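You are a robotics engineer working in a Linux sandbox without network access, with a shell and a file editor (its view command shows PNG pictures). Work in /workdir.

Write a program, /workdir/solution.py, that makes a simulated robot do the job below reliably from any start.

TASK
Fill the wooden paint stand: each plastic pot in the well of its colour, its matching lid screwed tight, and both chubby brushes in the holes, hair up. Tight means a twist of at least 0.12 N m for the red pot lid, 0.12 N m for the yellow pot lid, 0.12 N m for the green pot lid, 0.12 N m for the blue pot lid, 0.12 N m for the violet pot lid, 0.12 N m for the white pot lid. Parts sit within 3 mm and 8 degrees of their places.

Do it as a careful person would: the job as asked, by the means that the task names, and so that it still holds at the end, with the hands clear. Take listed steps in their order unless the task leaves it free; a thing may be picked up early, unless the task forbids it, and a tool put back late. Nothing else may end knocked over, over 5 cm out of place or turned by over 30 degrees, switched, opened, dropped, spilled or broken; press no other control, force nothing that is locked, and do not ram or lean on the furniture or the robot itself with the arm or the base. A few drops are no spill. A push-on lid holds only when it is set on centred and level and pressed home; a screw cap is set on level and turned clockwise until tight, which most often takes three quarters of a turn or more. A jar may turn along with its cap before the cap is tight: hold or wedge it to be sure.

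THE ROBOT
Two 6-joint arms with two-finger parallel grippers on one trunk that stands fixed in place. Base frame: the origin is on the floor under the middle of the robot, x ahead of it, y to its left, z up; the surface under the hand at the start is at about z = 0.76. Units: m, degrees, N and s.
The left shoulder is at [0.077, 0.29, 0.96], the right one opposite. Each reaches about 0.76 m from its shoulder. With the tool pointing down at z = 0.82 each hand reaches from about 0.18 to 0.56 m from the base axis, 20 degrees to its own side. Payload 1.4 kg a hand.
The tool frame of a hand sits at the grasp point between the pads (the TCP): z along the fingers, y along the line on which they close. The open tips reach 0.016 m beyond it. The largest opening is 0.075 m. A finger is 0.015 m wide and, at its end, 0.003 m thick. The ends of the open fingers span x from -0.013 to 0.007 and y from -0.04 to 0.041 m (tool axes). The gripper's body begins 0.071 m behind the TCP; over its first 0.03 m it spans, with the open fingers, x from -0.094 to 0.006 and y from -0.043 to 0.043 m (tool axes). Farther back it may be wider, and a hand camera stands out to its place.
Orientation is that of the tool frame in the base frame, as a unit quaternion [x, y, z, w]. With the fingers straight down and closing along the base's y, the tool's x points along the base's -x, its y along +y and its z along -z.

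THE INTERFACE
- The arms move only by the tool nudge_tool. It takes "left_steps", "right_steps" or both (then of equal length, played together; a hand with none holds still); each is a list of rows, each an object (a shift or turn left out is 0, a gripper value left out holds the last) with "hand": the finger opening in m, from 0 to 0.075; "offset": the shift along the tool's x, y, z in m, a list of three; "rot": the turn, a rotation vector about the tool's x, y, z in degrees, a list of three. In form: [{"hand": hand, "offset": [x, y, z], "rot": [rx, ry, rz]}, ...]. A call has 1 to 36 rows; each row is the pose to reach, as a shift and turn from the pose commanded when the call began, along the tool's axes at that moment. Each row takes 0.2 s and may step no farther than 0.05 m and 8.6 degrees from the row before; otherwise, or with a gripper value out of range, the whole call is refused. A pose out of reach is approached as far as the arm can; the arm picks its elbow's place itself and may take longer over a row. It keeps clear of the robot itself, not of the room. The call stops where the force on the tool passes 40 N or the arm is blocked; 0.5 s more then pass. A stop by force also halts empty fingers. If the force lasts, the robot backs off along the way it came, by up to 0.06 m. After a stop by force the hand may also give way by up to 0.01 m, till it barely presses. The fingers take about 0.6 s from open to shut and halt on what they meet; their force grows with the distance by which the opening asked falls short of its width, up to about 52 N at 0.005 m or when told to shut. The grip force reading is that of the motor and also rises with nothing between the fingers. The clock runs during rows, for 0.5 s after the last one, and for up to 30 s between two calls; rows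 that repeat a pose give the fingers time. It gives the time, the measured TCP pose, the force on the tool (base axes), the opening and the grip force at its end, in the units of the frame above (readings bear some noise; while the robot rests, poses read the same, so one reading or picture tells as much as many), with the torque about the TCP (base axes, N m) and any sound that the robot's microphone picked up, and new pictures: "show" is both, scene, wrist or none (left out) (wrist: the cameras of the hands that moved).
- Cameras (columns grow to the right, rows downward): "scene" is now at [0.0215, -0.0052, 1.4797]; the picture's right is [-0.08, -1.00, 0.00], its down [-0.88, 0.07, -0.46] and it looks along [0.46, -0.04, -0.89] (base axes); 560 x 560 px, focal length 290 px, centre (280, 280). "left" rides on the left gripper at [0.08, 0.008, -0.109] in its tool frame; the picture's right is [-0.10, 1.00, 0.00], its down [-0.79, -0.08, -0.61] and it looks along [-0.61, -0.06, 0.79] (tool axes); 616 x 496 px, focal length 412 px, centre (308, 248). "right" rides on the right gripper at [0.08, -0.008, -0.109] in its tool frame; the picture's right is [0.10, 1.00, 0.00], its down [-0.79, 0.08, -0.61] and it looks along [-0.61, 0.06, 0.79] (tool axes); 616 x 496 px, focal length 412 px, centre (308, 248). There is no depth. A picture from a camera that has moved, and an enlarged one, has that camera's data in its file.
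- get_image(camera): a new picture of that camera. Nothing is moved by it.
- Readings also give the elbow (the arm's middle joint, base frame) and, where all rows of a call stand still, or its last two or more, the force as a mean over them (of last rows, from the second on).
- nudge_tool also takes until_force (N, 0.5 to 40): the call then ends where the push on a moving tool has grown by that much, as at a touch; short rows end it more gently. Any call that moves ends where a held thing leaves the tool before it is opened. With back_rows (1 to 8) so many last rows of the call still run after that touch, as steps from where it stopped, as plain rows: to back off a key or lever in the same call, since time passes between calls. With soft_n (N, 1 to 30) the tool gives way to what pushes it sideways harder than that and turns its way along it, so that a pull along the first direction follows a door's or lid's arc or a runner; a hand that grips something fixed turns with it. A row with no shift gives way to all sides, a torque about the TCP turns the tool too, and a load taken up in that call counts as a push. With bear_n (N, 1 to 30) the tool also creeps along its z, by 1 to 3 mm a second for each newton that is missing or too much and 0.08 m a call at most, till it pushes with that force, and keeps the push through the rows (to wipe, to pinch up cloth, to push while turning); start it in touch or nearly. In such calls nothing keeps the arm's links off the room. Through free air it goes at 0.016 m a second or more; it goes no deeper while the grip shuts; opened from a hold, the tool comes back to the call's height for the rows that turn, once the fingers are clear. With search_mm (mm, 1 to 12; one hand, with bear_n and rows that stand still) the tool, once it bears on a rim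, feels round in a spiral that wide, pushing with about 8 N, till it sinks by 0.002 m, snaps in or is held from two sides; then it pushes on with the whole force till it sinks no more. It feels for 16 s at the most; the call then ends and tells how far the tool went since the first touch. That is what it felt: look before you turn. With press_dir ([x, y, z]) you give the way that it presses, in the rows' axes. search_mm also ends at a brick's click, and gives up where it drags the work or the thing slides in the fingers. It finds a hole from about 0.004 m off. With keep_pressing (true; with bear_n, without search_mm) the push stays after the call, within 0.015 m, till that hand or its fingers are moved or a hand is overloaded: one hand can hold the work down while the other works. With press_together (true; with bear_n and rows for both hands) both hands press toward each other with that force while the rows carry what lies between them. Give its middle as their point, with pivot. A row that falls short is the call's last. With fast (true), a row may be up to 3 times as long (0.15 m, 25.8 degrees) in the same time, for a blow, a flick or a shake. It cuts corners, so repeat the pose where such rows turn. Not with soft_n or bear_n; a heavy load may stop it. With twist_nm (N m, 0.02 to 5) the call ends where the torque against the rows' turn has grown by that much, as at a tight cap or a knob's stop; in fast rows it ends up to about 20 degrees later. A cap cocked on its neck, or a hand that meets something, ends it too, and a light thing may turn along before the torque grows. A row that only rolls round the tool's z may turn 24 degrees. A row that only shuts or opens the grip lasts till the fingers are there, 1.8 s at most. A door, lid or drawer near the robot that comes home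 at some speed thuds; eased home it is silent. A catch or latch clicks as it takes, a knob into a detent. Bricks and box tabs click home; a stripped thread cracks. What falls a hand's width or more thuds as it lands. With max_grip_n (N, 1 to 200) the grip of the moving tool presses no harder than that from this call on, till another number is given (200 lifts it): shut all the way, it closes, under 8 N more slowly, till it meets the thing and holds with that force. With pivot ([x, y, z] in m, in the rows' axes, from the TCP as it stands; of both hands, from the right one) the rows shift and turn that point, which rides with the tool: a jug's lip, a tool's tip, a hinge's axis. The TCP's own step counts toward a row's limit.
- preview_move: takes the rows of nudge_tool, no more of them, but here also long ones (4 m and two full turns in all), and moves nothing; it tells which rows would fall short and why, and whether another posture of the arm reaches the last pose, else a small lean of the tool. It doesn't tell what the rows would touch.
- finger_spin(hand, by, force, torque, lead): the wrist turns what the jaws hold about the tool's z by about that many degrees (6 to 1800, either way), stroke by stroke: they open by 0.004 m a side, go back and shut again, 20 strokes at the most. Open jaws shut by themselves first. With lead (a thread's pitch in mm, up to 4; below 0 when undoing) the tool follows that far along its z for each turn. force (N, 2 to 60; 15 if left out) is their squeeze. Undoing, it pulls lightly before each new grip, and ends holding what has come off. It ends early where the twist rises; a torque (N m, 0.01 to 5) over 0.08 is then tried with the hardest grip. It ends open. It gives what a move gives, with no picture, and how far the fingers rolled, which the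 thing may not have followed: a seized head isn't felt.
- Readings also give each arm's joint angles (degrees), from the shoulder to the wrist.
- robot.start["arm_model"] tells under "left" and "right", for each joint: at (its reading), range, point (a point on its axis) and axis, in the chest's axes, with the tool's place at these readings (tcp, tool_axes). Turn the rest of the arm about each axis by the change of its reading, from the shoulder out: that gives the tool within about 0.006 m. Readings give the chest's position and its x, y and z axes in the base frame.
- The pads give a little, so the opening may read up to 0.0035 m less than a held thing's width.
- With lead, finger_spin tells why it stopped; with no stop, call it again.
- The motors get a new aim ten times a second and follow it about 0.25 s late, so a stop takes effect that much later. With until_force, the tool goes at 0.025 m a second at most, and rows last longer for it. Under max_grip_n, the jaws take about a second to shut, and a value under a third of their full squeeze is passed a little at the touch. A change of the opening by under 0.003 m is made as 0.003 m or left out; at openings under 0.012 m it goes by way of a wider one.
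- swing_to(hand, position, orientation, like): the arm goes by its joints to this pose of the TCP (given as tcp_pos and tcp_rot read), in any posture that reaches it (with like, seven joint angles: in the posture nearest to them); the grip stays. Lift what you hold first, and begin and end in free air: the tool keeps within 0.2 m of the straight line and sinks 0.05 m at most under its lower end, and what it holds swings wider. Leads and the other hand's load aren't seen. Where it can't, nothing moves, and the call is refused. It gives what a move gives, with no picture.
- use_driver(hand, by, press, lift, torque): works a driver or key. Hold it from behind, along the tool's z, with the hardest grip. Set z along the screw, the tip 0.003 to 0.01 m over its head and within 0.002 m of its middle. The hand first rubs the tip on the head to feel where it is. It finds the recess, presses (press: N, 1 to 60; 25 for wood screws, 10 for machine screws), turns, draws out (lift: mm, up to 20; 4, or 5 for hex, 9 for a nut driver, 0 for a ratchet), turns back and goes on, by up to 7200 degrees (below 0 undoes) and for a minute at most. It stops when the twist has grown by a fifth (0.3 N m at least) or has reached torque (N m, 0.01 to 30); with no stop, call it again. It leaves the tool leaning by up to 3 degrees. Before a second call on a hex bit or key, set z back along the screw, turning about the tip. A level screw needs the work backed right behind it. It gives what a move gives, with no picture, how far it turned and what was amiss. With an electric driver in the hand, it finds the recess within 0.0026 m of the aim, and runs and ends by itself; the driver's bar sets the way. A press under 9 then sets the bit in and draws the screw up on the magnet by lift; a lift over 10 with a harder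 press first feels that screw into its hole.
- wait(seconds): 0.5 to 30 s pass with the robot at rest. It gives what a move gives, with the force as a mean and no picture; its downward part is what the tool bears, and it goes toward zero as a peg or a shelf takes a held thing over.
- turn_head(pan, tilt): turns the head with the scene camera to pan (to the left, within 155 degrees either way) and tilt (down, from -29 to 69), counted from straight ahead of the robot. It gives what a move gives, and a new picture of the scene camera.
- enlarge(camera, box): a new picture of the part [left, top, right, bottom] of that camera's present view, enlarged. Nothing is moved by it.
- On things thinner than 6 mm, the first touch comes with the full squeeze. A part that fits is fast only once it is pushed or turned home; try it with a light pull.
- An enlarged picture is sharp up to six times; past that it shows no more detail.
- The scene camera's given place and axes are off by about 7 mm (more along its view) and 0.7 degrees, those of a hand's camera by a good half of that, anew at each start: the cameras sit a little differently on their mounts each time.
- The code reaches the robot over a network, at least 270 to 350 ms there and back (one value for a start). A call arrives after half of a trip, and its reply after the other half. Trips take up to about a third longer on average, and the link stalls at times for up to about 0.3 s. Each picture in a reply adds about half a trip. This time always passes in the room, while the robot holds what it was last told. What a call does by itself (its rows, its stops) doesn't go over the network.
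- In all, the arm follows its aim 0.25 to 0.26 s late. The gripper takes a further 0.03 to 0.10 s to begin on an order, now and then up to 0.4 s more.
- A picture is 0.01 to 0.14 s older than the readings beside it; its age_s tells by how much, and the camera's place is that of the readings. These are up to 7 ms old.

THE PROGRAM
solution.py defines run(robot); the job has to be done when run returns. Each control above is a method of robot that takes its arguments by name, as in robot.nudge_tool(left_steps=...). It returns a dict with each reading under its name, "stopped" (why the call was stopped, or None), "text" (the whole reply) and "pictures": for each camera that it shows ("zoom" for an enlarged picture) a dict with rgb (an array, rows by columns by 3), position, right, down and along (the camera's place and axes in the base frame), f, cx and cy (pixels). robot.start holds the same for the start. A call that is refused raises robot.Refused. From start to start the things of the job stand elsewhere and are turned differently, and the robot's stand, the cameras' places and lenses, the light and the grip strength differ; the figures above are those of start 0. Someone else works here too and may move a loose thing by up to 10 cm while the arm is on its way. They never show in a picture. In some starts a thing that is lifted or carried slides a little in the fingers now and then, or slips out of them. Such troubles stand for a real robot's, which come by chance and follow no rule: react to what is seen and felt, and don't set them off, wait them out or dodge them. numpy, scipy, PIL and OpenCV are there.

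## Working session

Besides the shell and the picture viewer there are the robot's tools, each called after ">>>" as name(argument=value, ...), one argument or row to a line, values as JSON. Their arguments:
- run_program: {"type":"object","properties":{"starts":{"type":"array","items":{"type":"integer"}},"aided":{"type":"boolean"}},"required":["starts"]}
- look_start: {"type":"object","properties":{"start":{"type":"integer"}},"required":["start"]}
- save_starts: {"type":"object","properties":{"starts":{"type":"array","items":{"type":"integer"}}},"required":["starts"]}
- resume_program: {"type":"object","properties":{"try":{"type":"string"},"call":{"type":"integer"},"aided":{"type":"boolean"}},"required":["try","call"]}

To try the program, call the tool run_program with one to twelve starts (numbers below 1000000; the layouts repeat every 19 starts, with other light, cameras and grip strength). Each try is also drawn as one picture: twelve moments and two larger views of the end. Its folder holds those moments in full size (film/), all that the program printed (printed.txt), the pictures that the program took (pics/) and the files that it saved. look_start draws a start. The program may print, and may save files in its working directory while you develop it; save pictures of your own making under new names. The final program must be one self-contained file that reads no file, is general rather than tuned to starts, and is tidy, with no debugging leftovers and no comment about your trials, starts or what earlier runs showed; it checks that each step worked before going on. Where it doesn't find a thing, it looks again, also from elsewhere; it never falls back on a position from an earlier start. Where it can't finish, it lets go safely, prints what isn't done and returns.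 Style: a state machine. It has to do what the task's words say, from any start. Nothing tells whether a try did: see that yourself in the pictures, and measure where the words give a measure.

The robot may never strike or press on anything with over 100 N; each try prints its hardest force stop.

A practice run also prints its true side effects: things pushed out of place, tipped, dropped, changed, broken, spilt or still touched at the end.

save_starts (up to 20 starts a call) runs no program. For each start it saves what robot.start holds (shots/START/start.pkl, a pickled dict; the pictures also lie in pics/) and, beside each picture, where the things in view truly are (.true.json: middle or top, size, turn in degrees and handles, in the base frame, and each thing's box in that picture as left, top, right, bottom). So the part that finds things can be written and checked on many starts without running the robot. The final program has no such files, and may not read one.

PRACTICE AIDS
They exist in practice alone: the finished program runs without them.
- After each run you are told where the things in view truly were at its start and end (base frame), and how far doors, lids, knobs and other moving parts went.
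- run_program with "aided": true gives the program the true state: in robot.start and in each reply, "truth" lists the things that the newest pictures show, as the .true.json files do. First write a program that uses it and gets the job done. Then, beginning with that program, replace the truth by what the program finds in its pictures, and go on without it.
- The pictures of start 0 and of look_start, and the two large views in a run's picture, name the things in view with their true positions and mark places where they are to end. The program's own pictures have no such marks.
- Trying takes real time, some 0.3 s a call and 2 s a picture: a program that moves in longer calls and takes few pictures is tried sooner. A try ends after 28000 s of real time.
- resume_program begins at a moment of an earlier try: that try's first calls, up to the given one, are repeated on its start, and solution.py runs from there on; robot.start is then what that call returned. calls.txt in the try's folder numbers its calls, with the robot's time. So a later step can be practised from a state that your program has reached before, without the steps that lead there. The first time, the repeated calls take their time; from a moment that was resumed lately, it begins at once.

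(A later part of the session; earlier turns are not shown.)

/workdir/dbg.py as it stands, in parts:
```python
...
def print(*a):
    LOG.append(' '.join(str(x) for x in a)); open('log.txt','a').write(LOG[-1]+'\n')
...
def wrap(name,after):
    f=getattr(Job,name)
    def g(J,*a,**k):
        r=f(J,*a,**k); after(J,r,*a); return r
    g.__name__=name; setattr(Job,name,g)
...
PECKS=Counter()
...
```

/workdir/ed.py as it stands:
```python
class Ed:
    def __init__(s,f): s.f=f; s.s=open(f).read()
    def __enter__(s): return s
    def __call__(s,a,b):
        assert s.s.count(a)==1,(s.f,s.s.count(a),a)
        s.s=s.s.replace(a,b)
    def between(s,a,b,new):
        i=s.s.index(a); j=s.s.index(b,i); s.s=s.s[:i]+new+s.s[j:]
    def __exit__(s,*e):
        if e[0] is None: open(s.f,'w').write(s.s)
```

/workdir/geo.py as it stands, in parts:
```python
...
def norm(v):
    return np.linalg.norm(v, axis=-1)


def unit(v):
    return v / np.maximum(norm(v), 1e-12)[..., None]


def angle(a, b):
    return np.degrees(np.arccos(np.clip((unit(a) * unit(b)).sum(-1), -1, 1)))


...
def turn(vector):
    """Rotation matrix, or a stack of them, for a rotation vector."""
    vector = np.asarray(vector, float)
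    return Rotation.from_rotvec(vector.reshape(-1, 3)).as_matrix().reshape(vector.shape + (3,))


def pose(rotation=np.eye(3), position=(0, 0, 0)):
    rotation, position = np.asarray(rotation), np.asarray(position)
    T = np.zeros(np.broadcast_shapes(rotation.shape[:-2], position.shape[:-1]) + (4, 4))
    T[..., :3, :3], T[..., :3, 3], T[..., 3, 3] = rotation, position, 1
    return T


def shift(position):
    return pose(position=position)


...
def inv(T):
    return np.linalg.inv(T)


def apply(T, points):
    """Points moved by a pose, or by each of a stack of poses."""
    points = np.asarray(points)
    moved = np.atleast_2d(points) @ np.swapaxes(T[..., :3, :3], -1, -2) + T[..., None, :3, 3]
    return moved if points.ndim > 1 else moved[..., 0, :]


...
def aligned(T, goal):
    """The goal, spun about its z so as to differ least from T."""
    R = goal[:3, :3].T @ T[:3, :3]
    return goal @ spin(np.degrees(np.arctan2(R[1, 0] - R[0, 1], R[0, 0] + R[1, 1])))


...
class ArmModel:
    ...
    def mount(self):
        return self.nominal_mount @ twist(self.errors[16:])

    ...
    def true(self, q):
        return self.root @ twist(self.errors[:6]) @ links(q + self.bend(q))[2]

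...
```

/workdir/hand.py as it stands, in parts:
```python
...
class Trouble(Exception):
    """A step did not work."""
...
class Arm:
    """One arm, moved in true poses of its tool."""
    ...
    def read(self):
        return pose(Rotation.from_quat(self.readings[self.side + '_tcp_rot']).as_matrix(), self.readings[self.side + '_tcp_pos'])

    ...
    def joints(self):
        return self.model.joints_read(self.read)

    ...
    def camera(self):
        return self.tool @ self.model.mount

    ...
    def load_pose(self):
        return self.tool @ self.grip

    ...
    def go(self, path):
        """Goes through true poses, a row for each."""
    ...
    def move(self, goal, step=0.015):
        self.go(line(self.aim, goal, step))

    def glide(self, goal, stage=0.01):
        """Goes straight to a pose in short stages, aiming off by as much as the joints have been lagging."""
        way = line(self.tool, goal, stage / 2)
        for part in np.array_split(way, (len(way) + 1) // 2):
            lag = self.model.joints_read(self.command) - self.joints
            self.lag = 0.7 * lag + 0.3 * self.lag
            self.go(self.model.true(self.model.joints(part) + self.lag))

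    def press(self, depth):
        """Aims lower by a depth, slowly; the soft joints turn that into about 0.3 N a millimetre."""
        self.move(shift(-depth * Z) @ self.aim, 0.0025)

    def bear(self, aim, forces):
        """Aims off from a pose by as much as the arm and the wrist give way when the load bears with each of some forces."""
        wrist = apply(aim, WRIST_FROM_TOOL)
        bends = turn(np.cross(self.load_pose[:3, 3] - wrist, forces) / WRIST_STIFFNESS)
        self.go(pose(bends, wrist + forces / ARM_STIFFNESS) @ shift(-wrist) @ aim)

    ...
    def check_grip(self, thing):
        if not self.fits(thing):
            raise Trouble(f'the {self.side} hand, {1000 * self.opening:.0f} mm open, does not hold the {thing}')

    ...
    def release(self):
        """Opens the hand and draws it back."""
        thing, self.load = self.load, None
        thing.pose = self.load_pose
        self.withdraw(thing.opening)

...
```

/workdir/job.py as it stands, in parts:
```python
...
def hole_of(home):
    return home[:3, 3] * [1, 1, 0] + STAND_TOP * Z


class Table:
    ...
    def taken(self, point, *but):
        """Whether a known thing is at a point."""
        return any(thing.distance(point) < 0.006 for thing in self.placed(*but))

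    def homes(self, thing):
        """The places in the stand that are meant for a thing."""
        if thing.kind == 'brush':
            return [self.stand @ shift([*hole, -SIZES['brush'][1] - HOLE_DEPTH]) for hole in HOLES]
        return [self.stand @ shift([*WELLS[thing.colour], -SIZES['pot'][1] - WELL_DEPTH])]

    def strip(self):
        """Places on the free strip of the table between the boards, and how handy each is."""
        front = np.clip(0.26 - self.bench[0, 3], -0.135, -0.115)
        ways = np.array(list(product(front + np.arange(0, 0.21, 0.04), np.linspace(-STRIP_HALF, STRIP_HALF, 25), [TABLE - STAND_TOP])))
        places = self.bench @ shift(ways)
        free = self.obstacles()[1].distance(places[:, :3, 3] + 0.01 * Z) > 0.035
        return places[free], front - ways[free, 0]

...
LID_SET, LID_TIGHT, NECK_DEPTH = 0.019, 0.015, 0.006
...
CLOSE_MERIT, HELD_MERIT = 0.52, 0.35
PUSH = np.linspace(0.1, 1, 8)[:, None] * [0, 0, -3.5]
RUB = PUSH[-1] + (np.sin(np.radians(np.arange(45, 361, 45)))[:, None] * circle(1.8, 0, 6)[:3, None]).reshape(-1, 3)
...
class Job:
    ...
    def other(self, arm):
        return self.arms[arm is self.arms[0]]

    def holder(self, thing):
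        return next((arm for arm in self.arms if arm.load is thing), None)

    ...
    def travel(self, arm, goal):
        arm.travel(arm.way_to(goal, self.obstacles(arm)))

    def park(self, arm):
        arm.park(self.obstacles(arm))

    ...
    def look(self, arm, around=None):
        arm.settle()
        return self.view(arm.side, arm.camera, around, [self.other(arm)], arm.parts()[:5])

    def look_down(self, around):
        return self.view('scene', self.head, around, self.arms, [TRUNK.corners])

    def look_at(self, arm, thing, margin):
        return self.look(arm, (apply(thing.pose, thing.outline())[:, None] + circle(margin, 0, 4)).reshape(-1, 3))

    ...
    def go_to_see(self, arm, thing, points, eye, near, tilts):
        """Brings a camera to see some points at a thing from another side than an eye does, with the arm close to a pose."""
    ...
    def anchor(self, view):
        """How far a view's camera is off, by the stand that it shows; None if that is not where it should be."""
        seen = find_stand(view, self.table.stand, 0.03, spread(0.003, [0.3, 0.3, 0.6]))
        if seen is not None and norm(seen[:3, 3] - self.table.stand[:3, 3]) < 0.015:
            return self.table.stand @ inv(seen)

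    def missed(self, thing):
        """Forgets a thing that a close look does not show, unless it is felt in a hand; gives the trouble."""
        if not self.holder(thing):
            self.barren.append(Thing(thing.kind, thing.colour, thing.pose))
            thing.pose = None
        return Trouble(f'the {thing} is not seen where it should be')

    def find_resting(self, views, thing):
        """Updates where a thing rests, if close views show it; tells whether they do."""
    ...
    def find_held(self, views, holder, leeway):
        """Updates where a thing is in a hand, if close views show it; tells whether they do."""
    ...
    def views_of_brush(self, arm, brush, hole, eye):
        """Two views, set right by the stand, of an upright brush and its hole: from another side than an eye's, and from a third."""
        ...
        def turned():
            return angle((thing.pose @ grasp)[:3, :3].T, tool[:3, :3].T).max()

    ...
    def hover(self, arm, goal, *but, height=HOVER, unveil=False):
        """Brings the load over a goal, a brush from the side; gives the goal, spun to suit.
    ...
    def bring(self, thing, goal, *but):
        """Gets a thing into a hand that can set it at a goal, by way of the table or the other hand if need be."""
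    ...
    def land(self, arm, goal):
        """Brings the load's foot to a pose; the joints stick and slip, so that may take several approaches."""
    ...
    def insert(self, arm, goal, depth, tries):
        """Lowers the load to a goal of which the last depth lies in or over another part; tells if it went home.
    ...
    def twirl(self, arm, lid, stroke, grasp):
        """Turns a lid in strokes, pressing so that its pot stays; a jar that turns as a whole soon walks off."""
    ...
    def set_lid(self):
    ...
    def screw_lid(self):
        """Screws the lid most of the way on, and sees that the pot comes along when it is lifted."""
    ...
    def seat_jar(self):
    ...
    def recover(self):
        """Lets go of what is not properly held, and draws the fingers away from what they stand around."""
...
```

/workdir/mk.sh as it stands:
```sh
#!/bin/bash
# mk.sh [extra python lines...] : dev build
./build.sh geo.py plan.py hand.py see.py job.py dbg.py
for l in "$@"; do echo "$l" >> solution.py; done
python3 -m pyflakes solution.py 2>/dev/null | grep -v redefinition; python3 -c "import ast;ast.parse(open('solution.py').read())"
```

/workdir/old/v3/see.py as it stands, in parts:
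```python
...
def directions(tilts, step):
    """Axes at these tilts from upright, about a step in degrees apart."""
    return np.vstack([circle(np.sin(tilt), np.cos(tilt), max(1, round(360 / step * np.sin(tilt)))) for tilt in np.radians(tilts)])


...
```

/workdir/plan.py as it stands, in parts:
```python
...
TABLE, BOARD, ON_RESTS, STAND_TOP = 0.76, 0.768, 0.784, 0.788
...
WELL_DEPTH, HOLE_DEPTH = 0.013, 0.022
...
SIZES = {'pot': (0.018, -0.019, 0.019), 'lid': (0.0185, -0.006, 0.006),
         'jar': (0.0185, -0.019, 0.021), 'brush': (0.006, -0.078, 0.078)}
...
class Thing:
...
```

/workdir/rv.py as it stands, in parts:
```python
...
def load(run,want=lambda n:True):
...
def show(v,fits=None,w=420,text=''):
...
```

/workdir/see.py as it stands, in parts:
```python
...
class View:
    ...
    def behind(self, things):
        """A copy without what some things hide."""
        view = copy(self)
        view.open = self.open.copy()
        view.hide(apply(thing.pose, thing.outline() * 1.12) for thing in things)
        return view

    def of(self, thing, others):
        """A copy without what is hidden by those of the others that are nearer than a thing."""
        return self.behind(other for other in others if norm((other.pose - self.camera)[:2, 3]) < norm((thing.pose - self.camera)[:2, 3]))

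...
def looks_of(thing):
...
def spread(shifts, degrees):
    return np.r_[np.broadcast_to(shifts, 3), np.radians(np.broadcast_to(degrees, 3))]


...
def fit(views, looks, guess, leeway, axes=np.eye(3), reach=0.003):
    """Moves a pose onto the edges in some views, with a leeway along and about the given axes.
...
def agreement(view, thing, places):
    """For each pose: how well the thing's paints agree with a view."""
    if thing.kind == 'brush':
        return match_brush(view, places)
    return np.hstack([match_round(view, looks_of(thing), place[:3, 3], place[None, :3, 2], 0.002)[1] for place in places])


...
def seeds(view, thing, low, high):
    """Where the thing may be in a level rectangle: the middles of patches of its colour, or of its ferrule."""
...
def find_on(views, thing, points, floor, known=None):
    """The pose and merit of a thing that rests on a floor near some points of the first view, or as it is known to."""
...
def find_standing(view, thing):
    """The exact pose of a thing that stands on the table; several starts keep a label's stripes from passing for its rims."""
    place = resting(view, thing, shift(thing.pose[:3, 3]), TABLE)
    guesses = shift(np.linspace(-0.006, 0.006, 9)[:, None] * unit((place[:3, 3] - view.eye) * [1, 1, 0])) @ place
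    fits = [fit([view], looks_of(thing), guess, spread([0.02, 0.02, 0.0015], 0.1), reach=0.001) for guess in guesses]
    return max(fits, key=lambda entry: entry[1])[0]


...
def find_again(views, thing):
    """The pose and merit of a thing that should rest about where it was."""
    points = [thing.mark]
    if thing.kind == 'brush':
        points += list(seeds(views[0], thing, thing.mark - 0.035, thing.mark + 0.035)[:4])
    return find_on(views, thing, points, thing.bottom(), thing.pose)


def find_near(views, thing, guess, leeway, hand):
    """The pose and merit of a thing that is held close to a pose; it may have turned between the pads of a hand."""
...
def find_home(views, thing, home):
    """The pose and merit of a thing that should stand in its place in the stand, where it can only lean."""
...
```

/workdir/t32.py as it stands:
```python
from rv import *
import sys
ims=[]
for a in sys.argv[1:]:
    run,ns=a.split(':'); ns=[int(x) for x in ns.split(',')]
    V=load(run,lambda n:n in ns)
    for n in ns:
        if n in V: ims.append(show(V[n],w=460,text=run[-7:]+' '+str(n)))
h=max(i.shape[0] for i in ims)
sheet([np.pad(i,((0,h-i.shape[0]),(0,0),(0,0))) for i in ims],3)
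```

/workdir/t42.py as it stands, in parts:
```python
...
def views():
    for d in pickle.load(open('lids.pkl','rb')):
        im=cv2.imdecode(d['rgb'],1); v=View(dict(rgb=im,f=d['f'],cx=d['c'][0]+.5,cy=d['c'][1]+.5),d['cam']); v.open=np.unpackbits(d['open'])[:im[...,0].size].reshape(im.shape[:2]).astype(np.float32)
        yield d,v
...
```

```bash
cd /workdir && grep -v "stops so far" runs/049_start103/log.txt | awk '/plant_brush/{f=1} f' | cut -c1-170 | head -70
```

```text
#1326 plant_brush chubby brush t=2477 real=1540
  #1331 rest chubby brush 1  [392.5 140.3 788.9] m0.82 err [-6.4 -0.7  4.9] tilt 94/90
  #1334 rest chubby brush 2  [393.9 143.1 784. ] m0.72 err [-4.9  2.1  0. ] tilt 91/90
  #1341 take left chubby brush grip [40.6  0.  12.6] lean -82/-0.0 w 10.1
  #1343 DROP chubby brush at [392.4 142.  851.5] axis [ 1.   0.1 -0. ]
trouble: injected drop
#1346 recover chubby brush t=2520 real=1561
#1348 survey chubby brush t=2524 real=1563
  lost []
#1352 plant_brush chubby brush t=2529 real=1578
  #1357 rest chubby brush 1 WEAK [373.2  86.7 785.3] m0.32 err [-12.7  -2.3  19.3] tilt 92/90
  #1361 rest chubby brush 1  [385.4 102.2 780. ] m0.68 err [-0.5 13.2 14. ] tilt 88/90
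  #1367 LAG left cmd [352.2  92.5 777. ] read [359.1  98.2 790.4] deg [-0.  -0.6 -0.6] q [-16.2  56.8  80.8  61.5  42.7   4.9]
trouble: the left hand, 0 mm open, does not hold the chubby brush
#1368 recover chubby brush t=2570 real=1593
#1370 survey chubby brush t=2573 real=1594
  lost []
#1375 plant_brush chubby brush t=2580 real=1608
  #1380 rest chubby brush 1 WEAK [374.5  85.8 788. ] m0.18 err [-11.4  -3.2  22. ] tilt 94/90
  #1384 rest chubby brush 1  [379.8  98.7 780.6] m0.65 err [-6.1  9.7 14.6] tilt 89/90
trouble: the left hand, 0 mm open, does not hold the chubby brush
#1391 recover chubby brush t=2622 real=1623
#1393 survey chubby brush t=2625 real=1624
  lost []
#1398 plant_brush chubby brush t=2632 real=1637
  #1403 rest chubby brush 1  [ 368.1 -245.1  783.5] m0.58 err [ 2.2 -5.1 -0.5] tilt 91/90
  #1406 rest chubby brush 2  [ 366.1 -243.6  784.3] m0.72 err [ 0.2 -3.6  0.3] tilt 90/90
  #1413 take right chubby brush grip [41.6 -0.   9.9] lean -82/0.0 w 10.1
  #1422 anchor [ 0.3 -0.4 -1.7] [ 0.1 -0.  -0.2]
  #1426 anchor [-0.7 -2.6 -1.8] [-0.  -0.  -0.4]
  #1428 held right chubby brush 2  moved [ 2.6 -0.3  1.1] 0.7 deg m0.86 err [ 2.   0.9 -1.9] tilt 1/1
  #1434 INSERT right chubby brush True [ 1.2  1.7 -0.5] tilt 1.1 grip [44.3 -0.3 11. ] lean -83/-0.6 w 10.1 pecks 1
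  SEATED chubby brush off [-1.5 -0.9  1. ] tilt 0
#1438 inspect_brush chubby brush t=2734 real=1692
  #1441 anchor [-0.2 -0.5 -0.9] [ 0.1  0.1 -0. ]
  #1445 anchor [-1.6  1.8 -1.8] [0.1 0.1 0.1]
  INSPECT chubby brush 0.95 [ 0.6  0.3 -0.6] tilt 0.1
#1447 survey chubby brush t=2761 real=1703
  lost []
#1450 plant_brush chubby brush t=2761 real=1706
  #1455 rest chubby brush 1 WEAK [374.1  85.7 789.1] m0.21 err [-11.8  -3.3  23.1] tilt 94/90
  #1459 rest chubby brush 1  [384.3  98.7 781.1] m0.72 err [-1.6  9.7 15.1] tilt 89/90
trouble: the left hand, 0 mm open, does not hold the chubby brush
#1466 recover chubby brush t=2795 real=1722
#1468 survey chubby brush t=2799 real=1724
  lost []
#1473 plant_brush chubby brush t=2806 real=1744
  #1478 rest chubby brush 1  [380.   87.4 779.9] m0.71 err [-5.8 -1.6 13.9] tilt 89/90
  #1481 rest chubby brush 2  [382.5  90.9 765.9] m0.86 err [-3.4  1.9 -0.1] tilt 90/90
  #1487 LAG left cmd [428.5  81.6 765.5] read [433.9  90.1 782.3] deg [-0.3 -0.5 -0.8] q [-13.9  52.9  84.3  38.3  40.7  -9.2]
  #1488 LAG left cmd [428.5  81.6 765.5] read [433.8  85.2 782.1] deg [ 0.6 -0.9  0.1] q [-14.3  52.6  85.1  36.5  41.5  -9.5]
trouble: the left hand, 0 mm open, does not hold the chubby brush
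#1488 recover chubby brush t=2846 real=1763
  #1489 LAG left cmd [428.5  81.6 765.5] read [433.9  84.4 782.6] deg [ 1.2 -0.8 -0.3] q [-14.2  52.9  84.8  36.7  42.2  -9.7]
#1490 survey chubby brush t=2850 real=1765
  lost []
#1495 plant_brush chubby brush t=2857 real=1772
  #1500 rest chubby brush 1  [381.4  84.2 778.7] m0.89 err [-4.5  0.2 12.7] tilt 90/90
  #1504 rest chubby brush 2  [381.5  87.8 768.1] m0.74 err [-4.4  3.8  2.1] tilt 89/90
  #1510 LAG left cmd [425.5  83.1 767.2] read [431.7  89.7 783.2] deg [ 0.1 -1.1 -0.6] q [-11.3  51.9  91.7  27.5  50.5 -10.4]
trouble: the left hand, 0 mm open, does not hold the chubby brush
#1511 recover chubby brush t=2893 real=1796
  #1512 LAG left cmd [425.5  83.1 767.2] read [427.3  79.1 782.8] deg [3.1 0.  0.3] q [-12.2  53.1  91.4  26.5  53.5 -10.2]
#1513 survey chubby brush t=2896 real=1798
  lost []
#1518 plant_brush chubby brush t=2903 real=1827
trouble: no hand can get at the chubby brush
#1518 recover chubby brush t=2903 real=1828
#1518 survey chubby brush t=2903 real=1828
  lost []
```

```bash
cd /workdir && cat > ed3.py <<'E'
from ed import Ed
with Ed('hand.py') as e:
    e("""            self.go(self.model.true(self.model.joints(part) + self.lag))
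""","""            self.go(self.model.true(self.model.joints(part) + self.lag))
            if norm((self.tool - part[-1])[:3, 3]) > HELD_BACK:
                raise Trouble(f'something holds the {self.side} hand back')
""")
    e("STROKE_STEP = 6.0\n","STROKE_STEP, HELD_BACK = 6.0, 0.014\n")
    e("""    def outline(self):
        \"\"\"Points on the hand and its load""","""    @property
    def load_upright(self):
        return angle(self.load_pose[:3, 2], Z) < 8

    def outline(self):
        \"\"\"Points on the hand and its load""")
with Ed('see.py') as e:
    e("np.arange(-75, 76, 3.0).reshape(3, -1)","np.arange(-93, 94, 3.0).reshape(3, -1)")
    e.between("def find_again(views, thing):","def find_near(",'''def find_again(views, thing):
    """The pose and merit of a thing that should rest about where it was; a brush may lie on its rests or off them."""
    if thing.kind != 'brush':
        return find_on(views, thing, [thing.mark], thing.bottom(), thing.pose)
    points = [thing.mark, *seeds(views[0], thing, thing.mark - 0.035, thing.mark + 0.035)[:4]]
    floors = [floor for floor in (ON_RESTS - thing.radius, (BOARD + TABLE) / 2) if abs(floor - thing.bottom()) > 0.007]
    found = [find_on(views, thing, points, floor, thing.pose) for floor in (thing.bottom(), *floors)]
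    return max(found, key=lambda entry: entry[1] + 0.1 * (entry is found[0]))


''')
with Ed('job.py') as e:
    e("PATIENCE = 9\n","BESIDE = 0.002 * np.array([(0, 0), (0, 0), (1, 0), (-1, 0), (0, 1), (0, -1)])\nPATIENCE = 9\n")
    e("self.calibrated, self.done, self.covered, self.tight = set(), set(), set(), set()","self.calibrated, self.covered, self.tight, self.done = set(), set(), set(), {}")
    e("""    def go_to_see(self, arm, thing, points, eye, near, tilts):
        \"\"\"Brings a camera to see some points at a thing from another side than an eye does, with the arm close to a pose.\"\"\"
""","""    def way_to_see(self, arm, thing, points, eye, near, tilts):
        \"\"\"A way, if there is one, to see some points at a thing from another side than an eye does, with the arm close to a pose.\"\"\"
""")
    e("""                    return arm.travel(path)
        raise Trouble(f'the {arm.side} hand finds no place to look from')
""","""                    return path
""")
    e("self.go_to_see(arm, brush, points, eye, arm.tool, (35, 45, 55, 65))","arm.travel(self.way_to_see(arm, brush, points, eye, arm.tool, (35, 45, 55, 65)))")
    e("""        spine = np.linspace(*SIZES[thing.kind][1:], 8)[1:-1, None] * Z
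        points = apply(thing.pose, spine) + thing.radius * directions([0, 90, 180], 90)
        self.go_to_see(arm, thing, points, apply(tool @ back, arm.model.mount[:3, 3]), tool @ back, tilts)
""","""        arm.travel(self.way_to_see(arm, thing, thing.spots(), apply(tool @ back, arm.model.mount[:3, 3]), tool @ back, tilts))
""")
    e("(30, 45, 60, 75, 90)):\n            giver.grip","SIDE_TILTS):\n            giver.grip")
    e("CLEAR_SIGHT =","SIDE_TILTS = (30, 45, 60, 75, 90)\nCLEAR_SIGHT =")
    e.between("    def find_held(","    def views_of_brush(",'''    def find_held(self, views, holder, leeway):
        """Updates where a thing is in a hand, if close views show it; gives the merit, 0 if they do not."""
        thing = holder.load
        holder.check_grip(thing)
        place, merit = find_near(views, thing, holder.load_pose, leeway, holder.tool)
        if merit < HELD_MERIT:
            return 0
        thing.pose = aligned(holder.load_pose, place)
        return merit

    def measure_load(self, arm):
        """Checks the grip and sees how the load sits in it; in doubt the other hand has a look too.

        A brush lies in line with the hand's camera, which cannot tell how it has turned.
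        """
        thing, helper, leeway = arm.load, self.other(arm), spread([0.002, 0.001, 0.002], [1, 5, 1])
        arm.check_grip(thing)
        thing.pose = arm.load_pose
        if thing.kind == 'brush':
            return
        view = self.look_at(arm, thing, 0.01)
        merit = self.find_held([view], arm, leeway)
        if merit < SURE_MERIT[thing.kind] or angle(thing.pose[:3, 2], arm.load_pose[:3, 2]) > 10:
            path = self.way_to_see(helper, thing, thing.spots(), view.eye, helper.tool, SIDE_TILTS)
            if path is not None:
                helper.travel(path)
                if self.find_held([self.look_at(helper, thing, 0.025), view], arm, spread(0.005, 3)):
                    arm.grip = inv(arm.tool) @ thing.pose
                self.park(helper)
            self.find_held([view], arm, leeway)
        arm.grip = inv(arm.tool) @ thing.pose

''')
    e("CLOSE_MERIT, HELD_MERIT = 0.52, 0.35\n","CLOSE_MERIT, HELD_MERIT = 0.52, 0.35\nSURE_MERIT = {'pot': 0.55, 'lid': 0.84, 'jar': 0.5}\n")
    e("""        self.measure_load(arm)
        arm.glide(shift(0.003 * Z)""","""        self.measure_load(arm)
        if not arm.load_upright:
            raise Trouble(f'the {arm.load} has turned in the {arm.side} hand')
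        arm.glide(shift(0.003 * Z)""")
    e.between("    def insert(","    def twirl(",'''    def insert(self, arm, goal, depth, beside):
        """Lowers the load to a goal of which the last depth lies in or over another part; tells if it went home, else lifts it.

        It aims beside the goal by so much along the line of sight, which pictures tell worst, and across it.
        """
        if not arm.load_upright:
            return False
        goal, ahead = aligned(arm.load_pose, goal), unit(arm.camera[:3, 2] * [1, 1, 0])

        def height():
            return arm.load_pose[2, 3] - goal[2, 3]

        self.land(arm, shift(beside @ [ahead, np.cross(Z, ahead)] + (depth + 0.004) * Z) @ goal)
        arm.press(height() - depth + 0.005)
        touch = arm.aim
        arm.bear(touch, PUSH)
        if depth > NECK_DEPTH and height() > depth - 0.004:
            arm.bear(touch, RUB)
        if height() < depth - 0.002:
            arm.move(shift(-(depth + 0.003) * Z) @ touch, 0.0025)
        arm.check_grip(arm.load)
        if -0.007 < height() < min(depth / 2, 0.005):
            return True
        arm.move(shift(0.025 * Z) @ touch, 0.005)
        return False

''')
    e("""                table.stand = stand
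        self.confirm(areas)
""","""                table.stand = stand
            self.review(areas[0][0])
        self.confirm(areas)
""")
    e("    def confirm(self, areas):",'''    def review(self, view):
        """Forgets the things in the stand that a view no longer shows as well as they were seen there."""
        for thing, merit in list(self.done.items()):
            if find_home([view.of(thing, self.done)], thing, thing.pose)[1] < merit - 0.15:
                print(f'trouble: the {thing} has left its place')
                del self.done[thing]
                thing.pose = None

    def confirm(self, areas):''')
    e.between("    def set_lid(self):","    def screw_lid(",'''    def set_lid(self):
        pot, lid = self.table.paints[self.task]
        for beside in BESIDE:
            goal = shift(pot.pose[:3, 3] + LID_SET * Z)
            arm = self.bring(lid, goal, pot)
            self.hover(arm, goal, pot, unveil=True)
            self.measure_load(arm)
            view = self.look(arm, apply(pot.pose, pot.outline() * 1.7)).behind([lid])
            if not self.find_resting([view], pot):
                raise self.missed(pot)
            if angle(pot.pose[:3, 2], Z) > 15:
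                raise Trouble(f'the {pot} does not stand')
            pot.pose = find_standing(view, pot)
            self.covered.add(self.task)
            if self.insert(arm, shift(pot.pose[:3, 3] + LID_SET * Z), NECK_DEPTH, beside):
                arm.release()
                self.table.paints[self.task] = [Thing('jar', self.task, shift([*lid.pose[:2, 3], pot.pose[2, 3]]))]
                return self.screw_lid
        raise Trouble(f'the {lid} does not go onto its pot')

''')
    e.between("    def seat_jar(self):","    def recover(",'''    def seat_jar(self):
        jar = self.table.paints[self.task][0]
        home = self.table.homes(jar)[0]
        for beside in BESIDE:
            arm = self.bring(jar, home)
            self.hover(arm, home)
            self.measure_load(arm)
            error = self.anchor(self.look(arm).behind([jar, *self.done]))
            if error is None:
                raise Trouble('the stand is not where it was')
            if self.insert(arm, inv(error) @ home, WELL_DEPTH, beside):
                arm.release()
                jar.pose = home
                return self.inspect_jar
        raise Trouble(f'the {jar} does not go into its well')

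    def inspect_jar(self):
        """Sees with the head, the hands clear, that the jar stands in its well."""
        jar = self.table.paints[self.task][0]
        for arm in self.arms:
            self.park(arm)
        view = self.look_down(apply(jar.pose, jar.outline() * 1.3)).of(jar, self.done)
        merit = find_home([view], jar, jar.pose)[1]
        if merit < (0.68 if jar.colour == 'white' else 0.48):
            raise Trouble(f'the {jar} is not seen in its well')
        self.done[jar] = merit
        return self.survey

    def plant_brush(self):
        """The other hand looks how the brush hangs over its hole and, before it is let go, that it has gone in."""
        brush, foot = self.task, SIZES['brush'][1] * Z
        home = next(home for home in self.table.homes(brush) if not self.table.taken(home[:3, 3], brush))
        for beside in BESIDE:
            arm = self.bring(brush, home)
            spun = self.hover(arm, home, height=HOLE_DEPTH + 0.035)
            arm.glide(shift((HOLE_DEPTH + 0.018) * Z) @ spun @ inv(arm.grip))
            brush.pose = expected = arm.load_pose
            if not self.find_held(self.views_of_brush(self.other(arm), brush, home, arm.camera[:3, 3]), arm, spread(0.003, 3)):
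                raise self.missed(brush)
            arm.grip = inv(arm.tool) @ brush.pose
            if norm(apply(brush.pose, foot) - apply(expected, foot)) > 0.008 or not self.insert(arm, home, HOLE_DEPTH, beside):
                continue
            upright = shift((apply(arm.load_pose, foot) - apply(home, foot)) * [1, 1, 0]) @ aligned(arm.load_pose, home)
            arm.glide(upright @ inv(arm.grip))
            place, merit = find_home(self.views_of_brush(self.other(arm), brush, home, arm.camera[:3, 3]), brush, home)
            if merit > PLANTED_MERIT and norm((place - home)[:2, 3]) < 0.006:
                arm.release()
                brush.pose = home
                return self.inspect_brush
            arm.move(shift((HOLE_DEPTH + 0.025) * Z) @ arm.aim, 0.005)
        raise Trouble(f'the {brush} does not go into its hole')

    def inspect_brush(self):
        """Sees from two sides that the brush stands upright in its hole."""
        brush, home = self.task, self.task.pose
        for arm in self.arms[::-1]:
            self.park(self.other(arm))
            place, merit = find_home(self.views_of_brush(arm, brush, home, self.head[:3, 3]), brush, home)
            if merit > PLANTED_MERIT and norm((place - home)[:2, 3]) < 0.0025:
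                self.done[brush] = PLANTED_MERIT
                return self.survey
        brush.pose = place if merit > PLANTED_MERIT else None
        raise Trouble(f'the {brush} does not stand upright in its hole')

''')
    e("CLOSE_MERIT, HELD_MERIT = 0.52, 0.35\n","CLOSE_MERIT, PLANTED_MERIT, HELD_MERIT = 0.52, 0.45, 0.35\n")
    e.between("def hole_of(home):","class Table:","")
    e("""    def views_of_brush(self, arm, brush, hole, eye):
        \"\"\"Two views, set right by the stand, of an upright brush and its hole: from another side than an eye's, and from a third.\"\"\"
""","""    def views_of_brush(self, arm, brush, home, eye):
        \"\"\"Two views, set right by the stand, of an upright brush and its hole: from another side than an eye's, and from a third.\"\"\"
        hole = home[:3, 3] * [1, 1, 0] + STAND_TOP * Z
""")
with Ed('plan.py') as e:
    e("    def bottom(self):",'''    def spots(self):
        """A few points all over it, that a view of it should show."""
        spine = np.linspace(*SIZES[self.kind][1:], 8)[1:-1, None] * Z
        return apply(self.pose, spine) + self.radius * directions([0, 90, 180], 90)

    def bottom(self):''')
E
python3 ed3.py; grep -n "hole_of\|go_to_see" *.py | grep -v "^t[0-9]\|^solution\|^ed\|^e[0-9]\|^x[0-9]"; grep -h "INSPECT chubby" runs/04[89]*/log.txt | sort -k4 | head -12
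```

```text
  INSPECT chubby brush 0.14 [ 0.4 -4.6 -0.5] tilt 3.1
  INSPECT chubby brush 0.29 [-1.3 -0.7 -0.6] tilt 0.7
  INSPECT chubby brush 0.61 [ 0.4  0.4 -1.6] tilt 5.4
  INSPECT chubby brush 0.63 [ 0.4  1.  -1.5] tilt 3.2
  INSPECT chubby brush 0.66 [-0.5 -2.4  0.1] tilt 4.5
  INSPECT chubby brush 0.74 [ 0.4 -2.8  0.2] tilt 4.0
  INSPECT chubby brush 0.75 [ 0.   0.  -1.1] tilt 0.2
  INSPECT chubby brush 0.77 [-0.  -3.   0.4] tilt 5.4
  INSPECT chubby brush 0.79 [ 0.5  0.2 -0.8] tilt 0.1
  INSPECT chubby brush 0.81 [ 0.   0.2 -0.8] tilt 0.1
  INSPECT chubby brush 0.81 [ 0.2  0.1 -0.9] tilt 0.2
  INSPECT chubby brush 0.82 [ 0.2  0.8 -0.9] tilt 0.2
```

```bash
cd /workdir && grep -H -B6 -A4 -E "INSPECT chubby brush 0\.[67].*tilt [3-9]" runs/04[89]*/log.txt | grep -E "SEATED|INSPECT|trouble|INSERT" | cut -c1-190
```

```text
runs/048_start13/log.txt-  #1650 INSERT left chubby brush True [ 0.1 -1.  -0.7] tilt 0.9 grip [40.   2.3  5.8] lean -90/-0.3 w 10.0 beside [0. 0.]
runs/048_start13/log.txt-  SEATED chubby brush off [-0.8  0.2  1. ] tilt 0
runs/048_start13/log.txt:  INSPECT chubby brush 0.74 [ 0.4 -2.8  0.2] tilt 4.0
runs/048_start13/log.txt:  INSPECT chubby brush 0.61 [ 0.4  0.4 -1.6] tilt 5.4
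runs/048_start13/log.txt-END #1683 t=3048 real=1930 done 8 troubles 1
runs/048_start18/log.txt-  #1368 INSERT left chubby brush True [ 1.2 -0.2 -0.2] tilt 0.8 grip [42.4  2.   6.6] lean -90/0.7 w 10.3 beside [0. 0.]
runs/048_start18/log.txt-  SEATED chubby brush off [ 0.1 -0.   1. ] tilt 0
runs/048_start18/log.txt:  INSPECT chubby brush 0.77 [-0.  -3.   0.4] tilt 5.4
runs/048_start18/log.txt-  INSPECT chubby brush 0.85 [ 0.4 -0.4 -0.8] tilt 0.2
runs/048_start2/log.txt-  #1356 INSERT left chubby brush True [ 0.1 -0.8 -4.7] tilt 0.4 grip [48.7  1.7  6.3] lean -89/0.6 w 10.1 beside [0. 0.]
runs/048_start2/log.txt-  SEATED chubby brush off [-0.6  0.2  1. ] tilt 0
runs/048_start2/log.txt:  INSPECT chubby brush 0.63 [ 0.4  1.  -1.5] tilt 3.2
runs/048_start2/log.txt-END #1375 t=2676 real=1637 done 8 troubles 1
runs/048_start9/log.txt-  #1314 INSERT left chubby brush True [ 0.5 -1.2 -0.9] tilt 1.2 grip [42.5  2.5  5.4] lean -91/-0.0 w 10.1 beside [0. 0.]
runs/048_start9/log.txt-  SEATED chubby brush off [-1.   0.3  1. ] tilt 0
runs/048_start9/log.txt:  INSPECT chubby brush 0.66 [-0.5 -2.4  0.1] tilt 4.5
runs/048_start9/log.txt-END #1333 t=2570 real=1595 done 8 troubles 0
```

```bash
cd /workdir && grep -B5 -E "INSPECT chubby brush 0\.[67].*tilt [3-9]" runs/048_start13/log.txt runs/048_start9/log.txt | grep anchor | cut -c1-100; python3 t32.py 048_start13:1658,1662,1668,1672 048_start9:1321,1325,1322,1326,1320,1324
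```

```text
runs/048_start13/log.txt-  #1660 anchor [ 3.  -1.2  0. ] [ 0.3  0.  -0.1]
runs/048_start13/log.txt-  #1664 anchor [ 0.3  2.  -2.1] [ 0.2 -0.   0.3]
runs/048_start13/log.txt-  #1670 anchor [-0.7 -0.6  0.3] [0.4 0.  0.3]
runs/048_start13/log.txt-  #1674 anchor FAILED
runs/048_start13/log.txt-  #1678 anchor [0.3 0.4 0.2] [0.3 0.  0.4]
runs/048_start9/log.txt-  #1324 anchor [ 1.9 -2.1 -0.1] [ 0.1 -0.1 -0.2]
runs/048_start9/log.txt-  #1328 anchor [-0.2  0.2 -0.6] [0.  0.1 0.1]
```

```bash
cd /workdir && python3 t32.py 048_start13:1660,1664,1670,1678 048_start9:1324,1328
```

```text
(no output)
```

View /workdir/v/a.png

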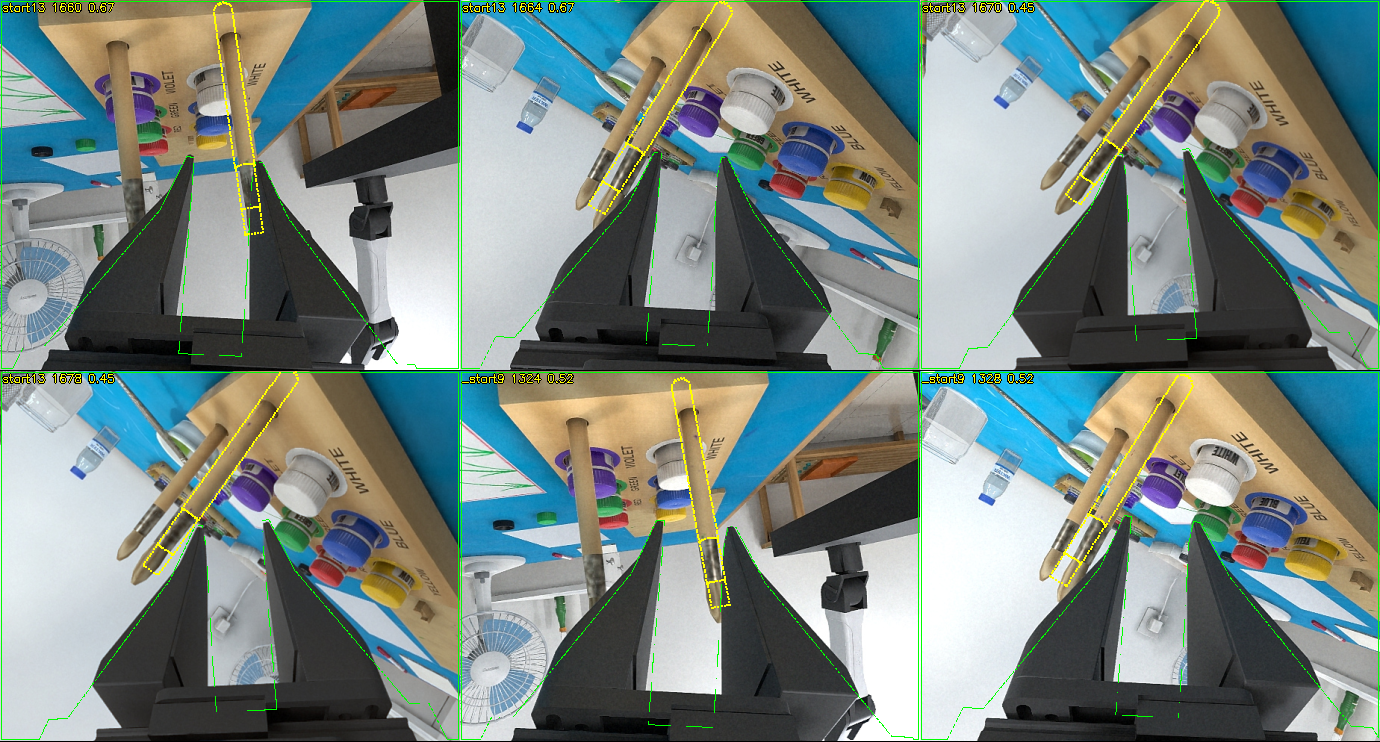

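```bash
cd /workdir && python3 - <<'E'
from ed import Ed
with Ed('see.py') as e:
    e.between("    place = places[sum(agreement(view, thing, places)","@@@" if 0 else "    return place, (support + np.mean([agreement(view, thing, place[None]) for view in views])) / 2","""    best = places[sum(agreement(view, thing, places) for view in views).argmax()]
    return max((close_fit(views, thing, guess, spread([0.003, 0.003, 0.001], 3), reach=0.002) for guess in (home, best)), key=lambda entry: entry[1])
""")
    e("    return place, (support + np.mean([agreement(view, thing, place[None]) for view in views])) / 2\n","")
    e("""        place, support, _ = fit(views, looks_of(thing), guess, leeway, axes)
        found.append((place, (support + np.mean([agreement(view, thing, place[None]) for view in views])) / 2))
""","""        found.append(close_fit(views, thing, guess, leeway, axes=axes))
""")
    e("def best_fit(",'''def close_fit(views, thing, guess, leeway, **options):
    """A thing's pose close to a guess, and its merit by edges and paints."""
    place, support, _ = fit(views, looks_of(thing), guess, leeway, **options)
    return place, (support + np.mean([agreement(view, thing, place[None]) for view in views])) / 2


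def best_fit(''')
E
tail -12 see.py
cat > t48.py <<'E'
from rv import *
import glob,re
for run in sorted(glob.glob('runs/04[89]_*')):
    L=open(run+'/log.txt').read().split('\n'); anch=[]; st=None
    for l in L:
        m=re.match(r'#(\d+) inspect_brush',l)
        if m: st=pickle.load(open(glob.glob(run+'/state_%04d_inspect_brush.pkl'%int(m[1]))[0],'rb'))
        m=re.match(r'\s*#(\d+) anchor \[(.*?)\] \[(.*?)\]',l)
        if m: anch.append((int(m[1]),np.array(m[2].split(),float)/1e3,np.radians(np.array(m[3].split(),float))))
        if 'INSPECT chubby' in l:
            th=[Thing(*t) for t in st['table']['things']]; b=th[st['task']]; done=[th[i] for i in st['done']]; S=st['table']['stand']
            V=load(run[5:],lambda k:k in [a[0] for a in anch[-2:]]); vs=[]
            for n,d,r in anch[-2:]:
                v=V[n]; v.camera=shift(S[:3,3]+d)@pose(turn(r))@shift(-S[:3,3])@v.camera; vs.append(v.of(b,done))
            p,m=find_home(vs,b,b.pose); new='%.2f %s tilt %.1f'%(m,(p-b.pose)[:3,3]*1e3,angle(p[:3,2],Z))
            if m<.8 or angle(p[:3,2],Z)>1 or float(l.split()[3])<.8: print(run[5:],l.strip(),'->',new)
E
python3 t48.py
```

```text
    return best_fit(views, thing, np.r_[[guess], places], np.r_[2, merits], odds, leeway, axes)


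def find_home(views, thing, home):
    """The pose and merit of a thing that should stand in its place in the stand, where it can only lean."""
    foot = home @ shift((SIZES[thing.kind][1] + 0.01) * Z)
    if thing.kind == 'brush':
        for view in views:
            view.hide([apply(foot, np.r_[circle(0.008, -0.012), circle(0.008, HOLE_DEPTH - 0.01)])])
    places = shift(foot[:3, 3]) @ along(directions([0, 2, 4], 2), np.zeros(3)) @ inv(foot) @ home
    best = places[sum(agreement(view, thing, places) for view in views).argmax()]
    return max((close_fit(views, thing, guess, spread([0.003, 0.003, 0.001], 3), reach=0.002) for guess in (home, best)), key=lambda entry: entry[1])
048_start13 INSPECT chubby brush 0.74 [ 0.4 -2.8  0.2] tilt 4.0 -> 0.83 [-0.   -0.68 -0.88] tilt 0.1
048_start13 INSPECT chubby brush 0.61 [ 0.4  0.4 -1.6] tilt 5.4 -> 0.84 [-0.16 -0.44 -1.  ] tilt 0.6
048_start18 INSPECT chubby brush 0.77 [-0.  -3.   0.4] tilt 5.4 -> 0.82 [ 0.21 -0.52 -0.87] tilt 0.2
048_start2 INSPECT chubby brush 0.63 [ 0.4  1.  -1.5] tilt 3.2 -> 0.77 [ 0.27 -0.29 -0.81] tilt 0.1
048_start8 INSPECT chubby brush 0.75 [ 0.   0.  -1.1] tilt 0.2 -> 0.74 [-0.1  -0.08 -1.11] tilt 0.2
048_start9 INSPECT chubby brush 0.66 [-0.5 -2.4  0.1] tilt 4.5 -> 0.86 [-0.02 -0.24 -0.59] tilt 0.1
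049_start104 INSPECT chubby brush 0.29 [-1.3 -0.7 -0.6] tilt 0.7 -> 0.27 [-1.38 -0.74 -0.66] tilt 0.6
049_start104 INSPECT chubby brush 0.14 [ 0.4 -4.6 -0.5] tilt 3.1 -> 0.13 [-0.07 -4.85 -0.56] tilt 3.1
049_start110 INSPECT chubby brush 0.79 [ 0.5  0.2 -0.8] tilt 0.1 -> 0.79 [ 0.47  0.27 -0.73] tilt 0.2
```

```bash
cd /workdir && python3 - <<'E'
from ed import Ed
with Ed('job.py') as e:
    e("if merit < (0.68 if jar.colour == 'white' else 0.48):","if merit < (0.66 if jar.colour == 'white' else 0.48):")
with Ed('dbg.py') as e:
    e("J.done={th[i] for i in D['done']}","J.done={th[i]:.6 if th[i].kind=='jar' else .45 for i in D['done']}")
    e("'pecks',PECKS.pop('n',0))","'lands',PECKS.pop('n',0),'beside',n*1e3)")
    e("wrap('land',lambda J,r,*a:PECKS.update('n'))","")
    e.s+='''
_glide=Arm.glide
def glide(arm,goal,stage=.01):
    errs=[]; go=arm.go
    def go2(path):
        go(path); errs.append((arm.tool-arm.model.true(arm.model.joints(path[-1])-arm.lag))[:3,3])
    arm.go=go2
    try: _glide(arm,goal,stage)
    finally:
        del arm.go; PECKS.update('n'); e=max(errs,key=norm,default=0*Z); GL.append(norm(e))
        if norm(e)>.008: print('  #%d GLIDE'%arm.robot.n,arm.side,'worst',e*1e3,'of',norm(np.array(errs))*1e3)
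Arm.glide=glide; GL=[]
'''
    e("print('END #%d","print('glides',len(GL),np.percentile(GL or [0],[50,90,99,100])*1e3); print('END #%d")
    e("wrap('insert',lambda J,r,arm,goal,d,n:","wrap('insert',lambda J,r,arm,goal,d,n:")
E
cat > t49.py <<'E'
from rv import *
import glob,collections
for run in sorted(glob.glob('runs/049_*')):
    C=[c for c in pickle.load(open(run+'/cases.pkl','rb')) if c[0]=='find_again' and c[3][0]=='brush']
    V=load(run[5:],lambda n:n in {k for c in C for k in c[1]})
    for c in C:
        t0=time.time(); p,m=find_again([V[n] for n in c[1]],Thing(*c[3]))
        if p is not None and (c[5][0] is None or norm((p-c[5][0])[:3,3])>.002): print(run[5:],c[1],'old %.2f'%c[5][1],c[6] and c[5][0] is not None and (c[5][0][:3,3]-c[6][0])*1e3,'new %.2f'%m,c[6] and (p[:3,3]-c[6][0])*1e3,'%.1fs'%(time.time()-t0))
print('ok')
E
python3 t49.py
```

```text
049_start101 [1722] old 0.20 [ 83.33 315.47   5.25] new 0.34 [ 76.42 258.92 -13.83] 0.4s
049_start101 [1725] old 0.37 [ 82.59 316.56   3.11] new 0.39 [123.6  311.04   0.43] 0.4s
049_start101 [1767, 1764] old 0.66 [-1.53 -1.49 -1.09] new 0.67 [ 6.44 -0.83 -0.27] 1.0s
049_start103 [1357] old 0.32 [-16.59  -1.93  15.12] new 0.47 [-4.47  1.34  1.79] 0.5s
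049_start103 [1361] old 0.68 [-0.46 13.19 14.  ] new 0.66 [-2.56 12.12 12.8 ] 0.3s
049_start103 [1380] old 0.18 [-10.27  -1.71  23.28] new 0.24 [-12.22  15.03  17.04] 0.5s
049_start103 [1403] old 0.58 [ 2.2  -5.13 -0.49] new 0.56 [ 0.63 -3.08  1.29] 0.6s
049_start103 [1478] old 0.71 [-5.84 -1.64 13.89] new 0.83 [-4.15  1.41  1.64] 0.6s
049_start103 [1504, 1500] old 0.74 [-4.36  3.78  2.05] new 0.90 [-4.24  1.04 -0.72] 0.7s
049_start105 [1414, 1411] old 0.83 [-0.5   1.28  2.53] new 0.82 [0.31 0.92 0.71] 0.8s
049_start105 [1472, 1468] old 0.68 [ 4.28 -1.85 -2.26] new 0.67 [ 6.49 -1.63 -1.18] 1.0s
049_start108 [1645] old 0.75 [ 3.32 -0.24  1.09] new 0.67 [ 6.96 -3.49 -2.02] 0.4s
049_start109 [1430] old 0.76 [0.14 0.08 0.22] new 0.77 [-1.01  0.74  2.89] 0.5s
049_start110 [1541] old 0.81 [2.02 0.34 0.38] new 0.81 [-0.54  1.02 -0.1 ] 0.7s
049_start111 [1497] old 0.80 [ 0.21 -1.39 -0.17] new 0.79 [-1.32  0.65  2.36] 0.6s
ok
```

```bash
cd /workdir && cat >> dbg.py <<'E'

MISS={}; MAXMISS=[4]
_insert=Job.insert
def insert(J,arm,goal,d,beside):
    if DICE and MAXMISS[0]>0 and DICE[0].random()<MISS.get(arm.load.kind,0):
        MAXMISS[0]-=1; a=DICE[0].random()*6.28; beside=DICE[0].uniform(.004,.006)*np.array([np.cos(a),np.sin(a)]); print('  MISS',beside*1e3)
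    return _insert(J,arm,goal,d,beside)
Job.insert=insert
E
./mk.sh "RESUME='/workdir/runs/049_start110/state_0509*.pkl'" "STOP=lambda J,n:n=='screw_lid' or sum(J.troubles.values())>3"; ls runs/049_start110/state_0509*
```

```text
runs/049_start110/state_0509_set_lid.pkl
```

>>> resume_program(
  try="049_start110",
  call=509,
  aided=true,
)

```text
start 110: the program ran to its end; ended at 1265 s after 137 calls; force stops 0; side effects: pot violet is still touched; lid violet is still touched; picture: runs/050_start110/film.png
truly, at the start (base frame, m): red paint pot middle [0.506, 0.349, 0.778], turned -94.0 degrees; yellow paint pot middle [0.309, 0.389, 0.787], turned -21.0 degrees; green paint pot middle [0.3, 0.192, 0.787], turned 53.0 degrees; blue paint pot middle [0.318, 0.266, 0.787], turned -29.0 degrees; violet paint pot middle [0.393, 0.286, 0.787], turned 160.0 degrees; white paint pot middle [0.41, 0.402, 0.784], turned -133.0 degrees; chubby paintbrush middle [0.385, 0.137, 0.784], turned -90.0 degrees; chubby paintbrush middle [0.39, -0.229, 0.784], turned -87.0 degrees; red pot lid middle [0.358, -0.314, 0.774], turned 9.0 degrees; yellow pot lid middle [0.472, -0.444, 0.774], turned 174.0 degrees; green pot lid middle [0.471, -0.379, 0.774], turned 106.0 degrees; blue pot lid middle [0.315, -0.384, 0.774], turned 156.0 degrees; violet pot lid middle [0.297, -0.284, 0.772], turned 109.0 degrees; white pot lid middle [0.363, -0.466, 0.774], turned 86.0 degrees; paint stand middle [0.415, -0.05, 0.774], turned -90.0 degrees; lid board middle [0.395, -0.34, 0.771], turned -87.0 degrees
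truly, at the end (base frame, m): red paint pot middle [0.459, 0.037, 0.794], turned -149.0 degrees; yellow paint pot middle [0.309, 0.389, 0.787], turned -21.0 degrees; green paint pot middle [0.46, -0.028, 0.794], turned -132.0 degrees; blue paint pot middle [0.318, 0.266, 0.787], turned -29.0 degrees; violet paint pot middle [0.285, -0.042, 0.822], turned 1.0 degrees; white paint pot middle [0.41, 0.402, 0.784], turned -133.0 degrees; chubby paintbrush middle [0.385, 0.137, 0.784], turned -90.0 degrees; chubby paintbrush middle [0.39, -0.229, 0.784], turned -87.0 degrees; yellow pot lid middle [0.471, -0.444, 0.774], turned 173.0 degrees; blue pot lid middle [0.315, -0.384, 0.774], turned 155.0 degrees; violet pot lid middle [0.285, -0.043, 0.837], turned -20.0 degrees; white pot lid middle [0.363, -0.466, 0.774], turned 86.0 degrees; paint stand middle [0.415, -0.05, 0.774], turned -90.0 degrees; paint pot board middle [0.385, 0.25, 0.771], turned -90.0 degrees; mixing cup middle [0.582, -0.136, 0.775], turned -91.0 degrees; lid board middle [0.395, -0.34, 0.771], turned -87.0 degrees
truly, parts that move: pen drawer slides from 0 (shut) to 320 (open) mm: 0 at the start, 0 to 0 on the way, 0 at the end; spare paint drawer slides from 0 (shut) to 320 (open) mm: 0 at the start, 0 to 0 on the way, 0 at the end
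trouble: the right hand, 0 mm open, does not hold the violet lid
END #646 t=1265 real=151 done 2 troubles 1
```

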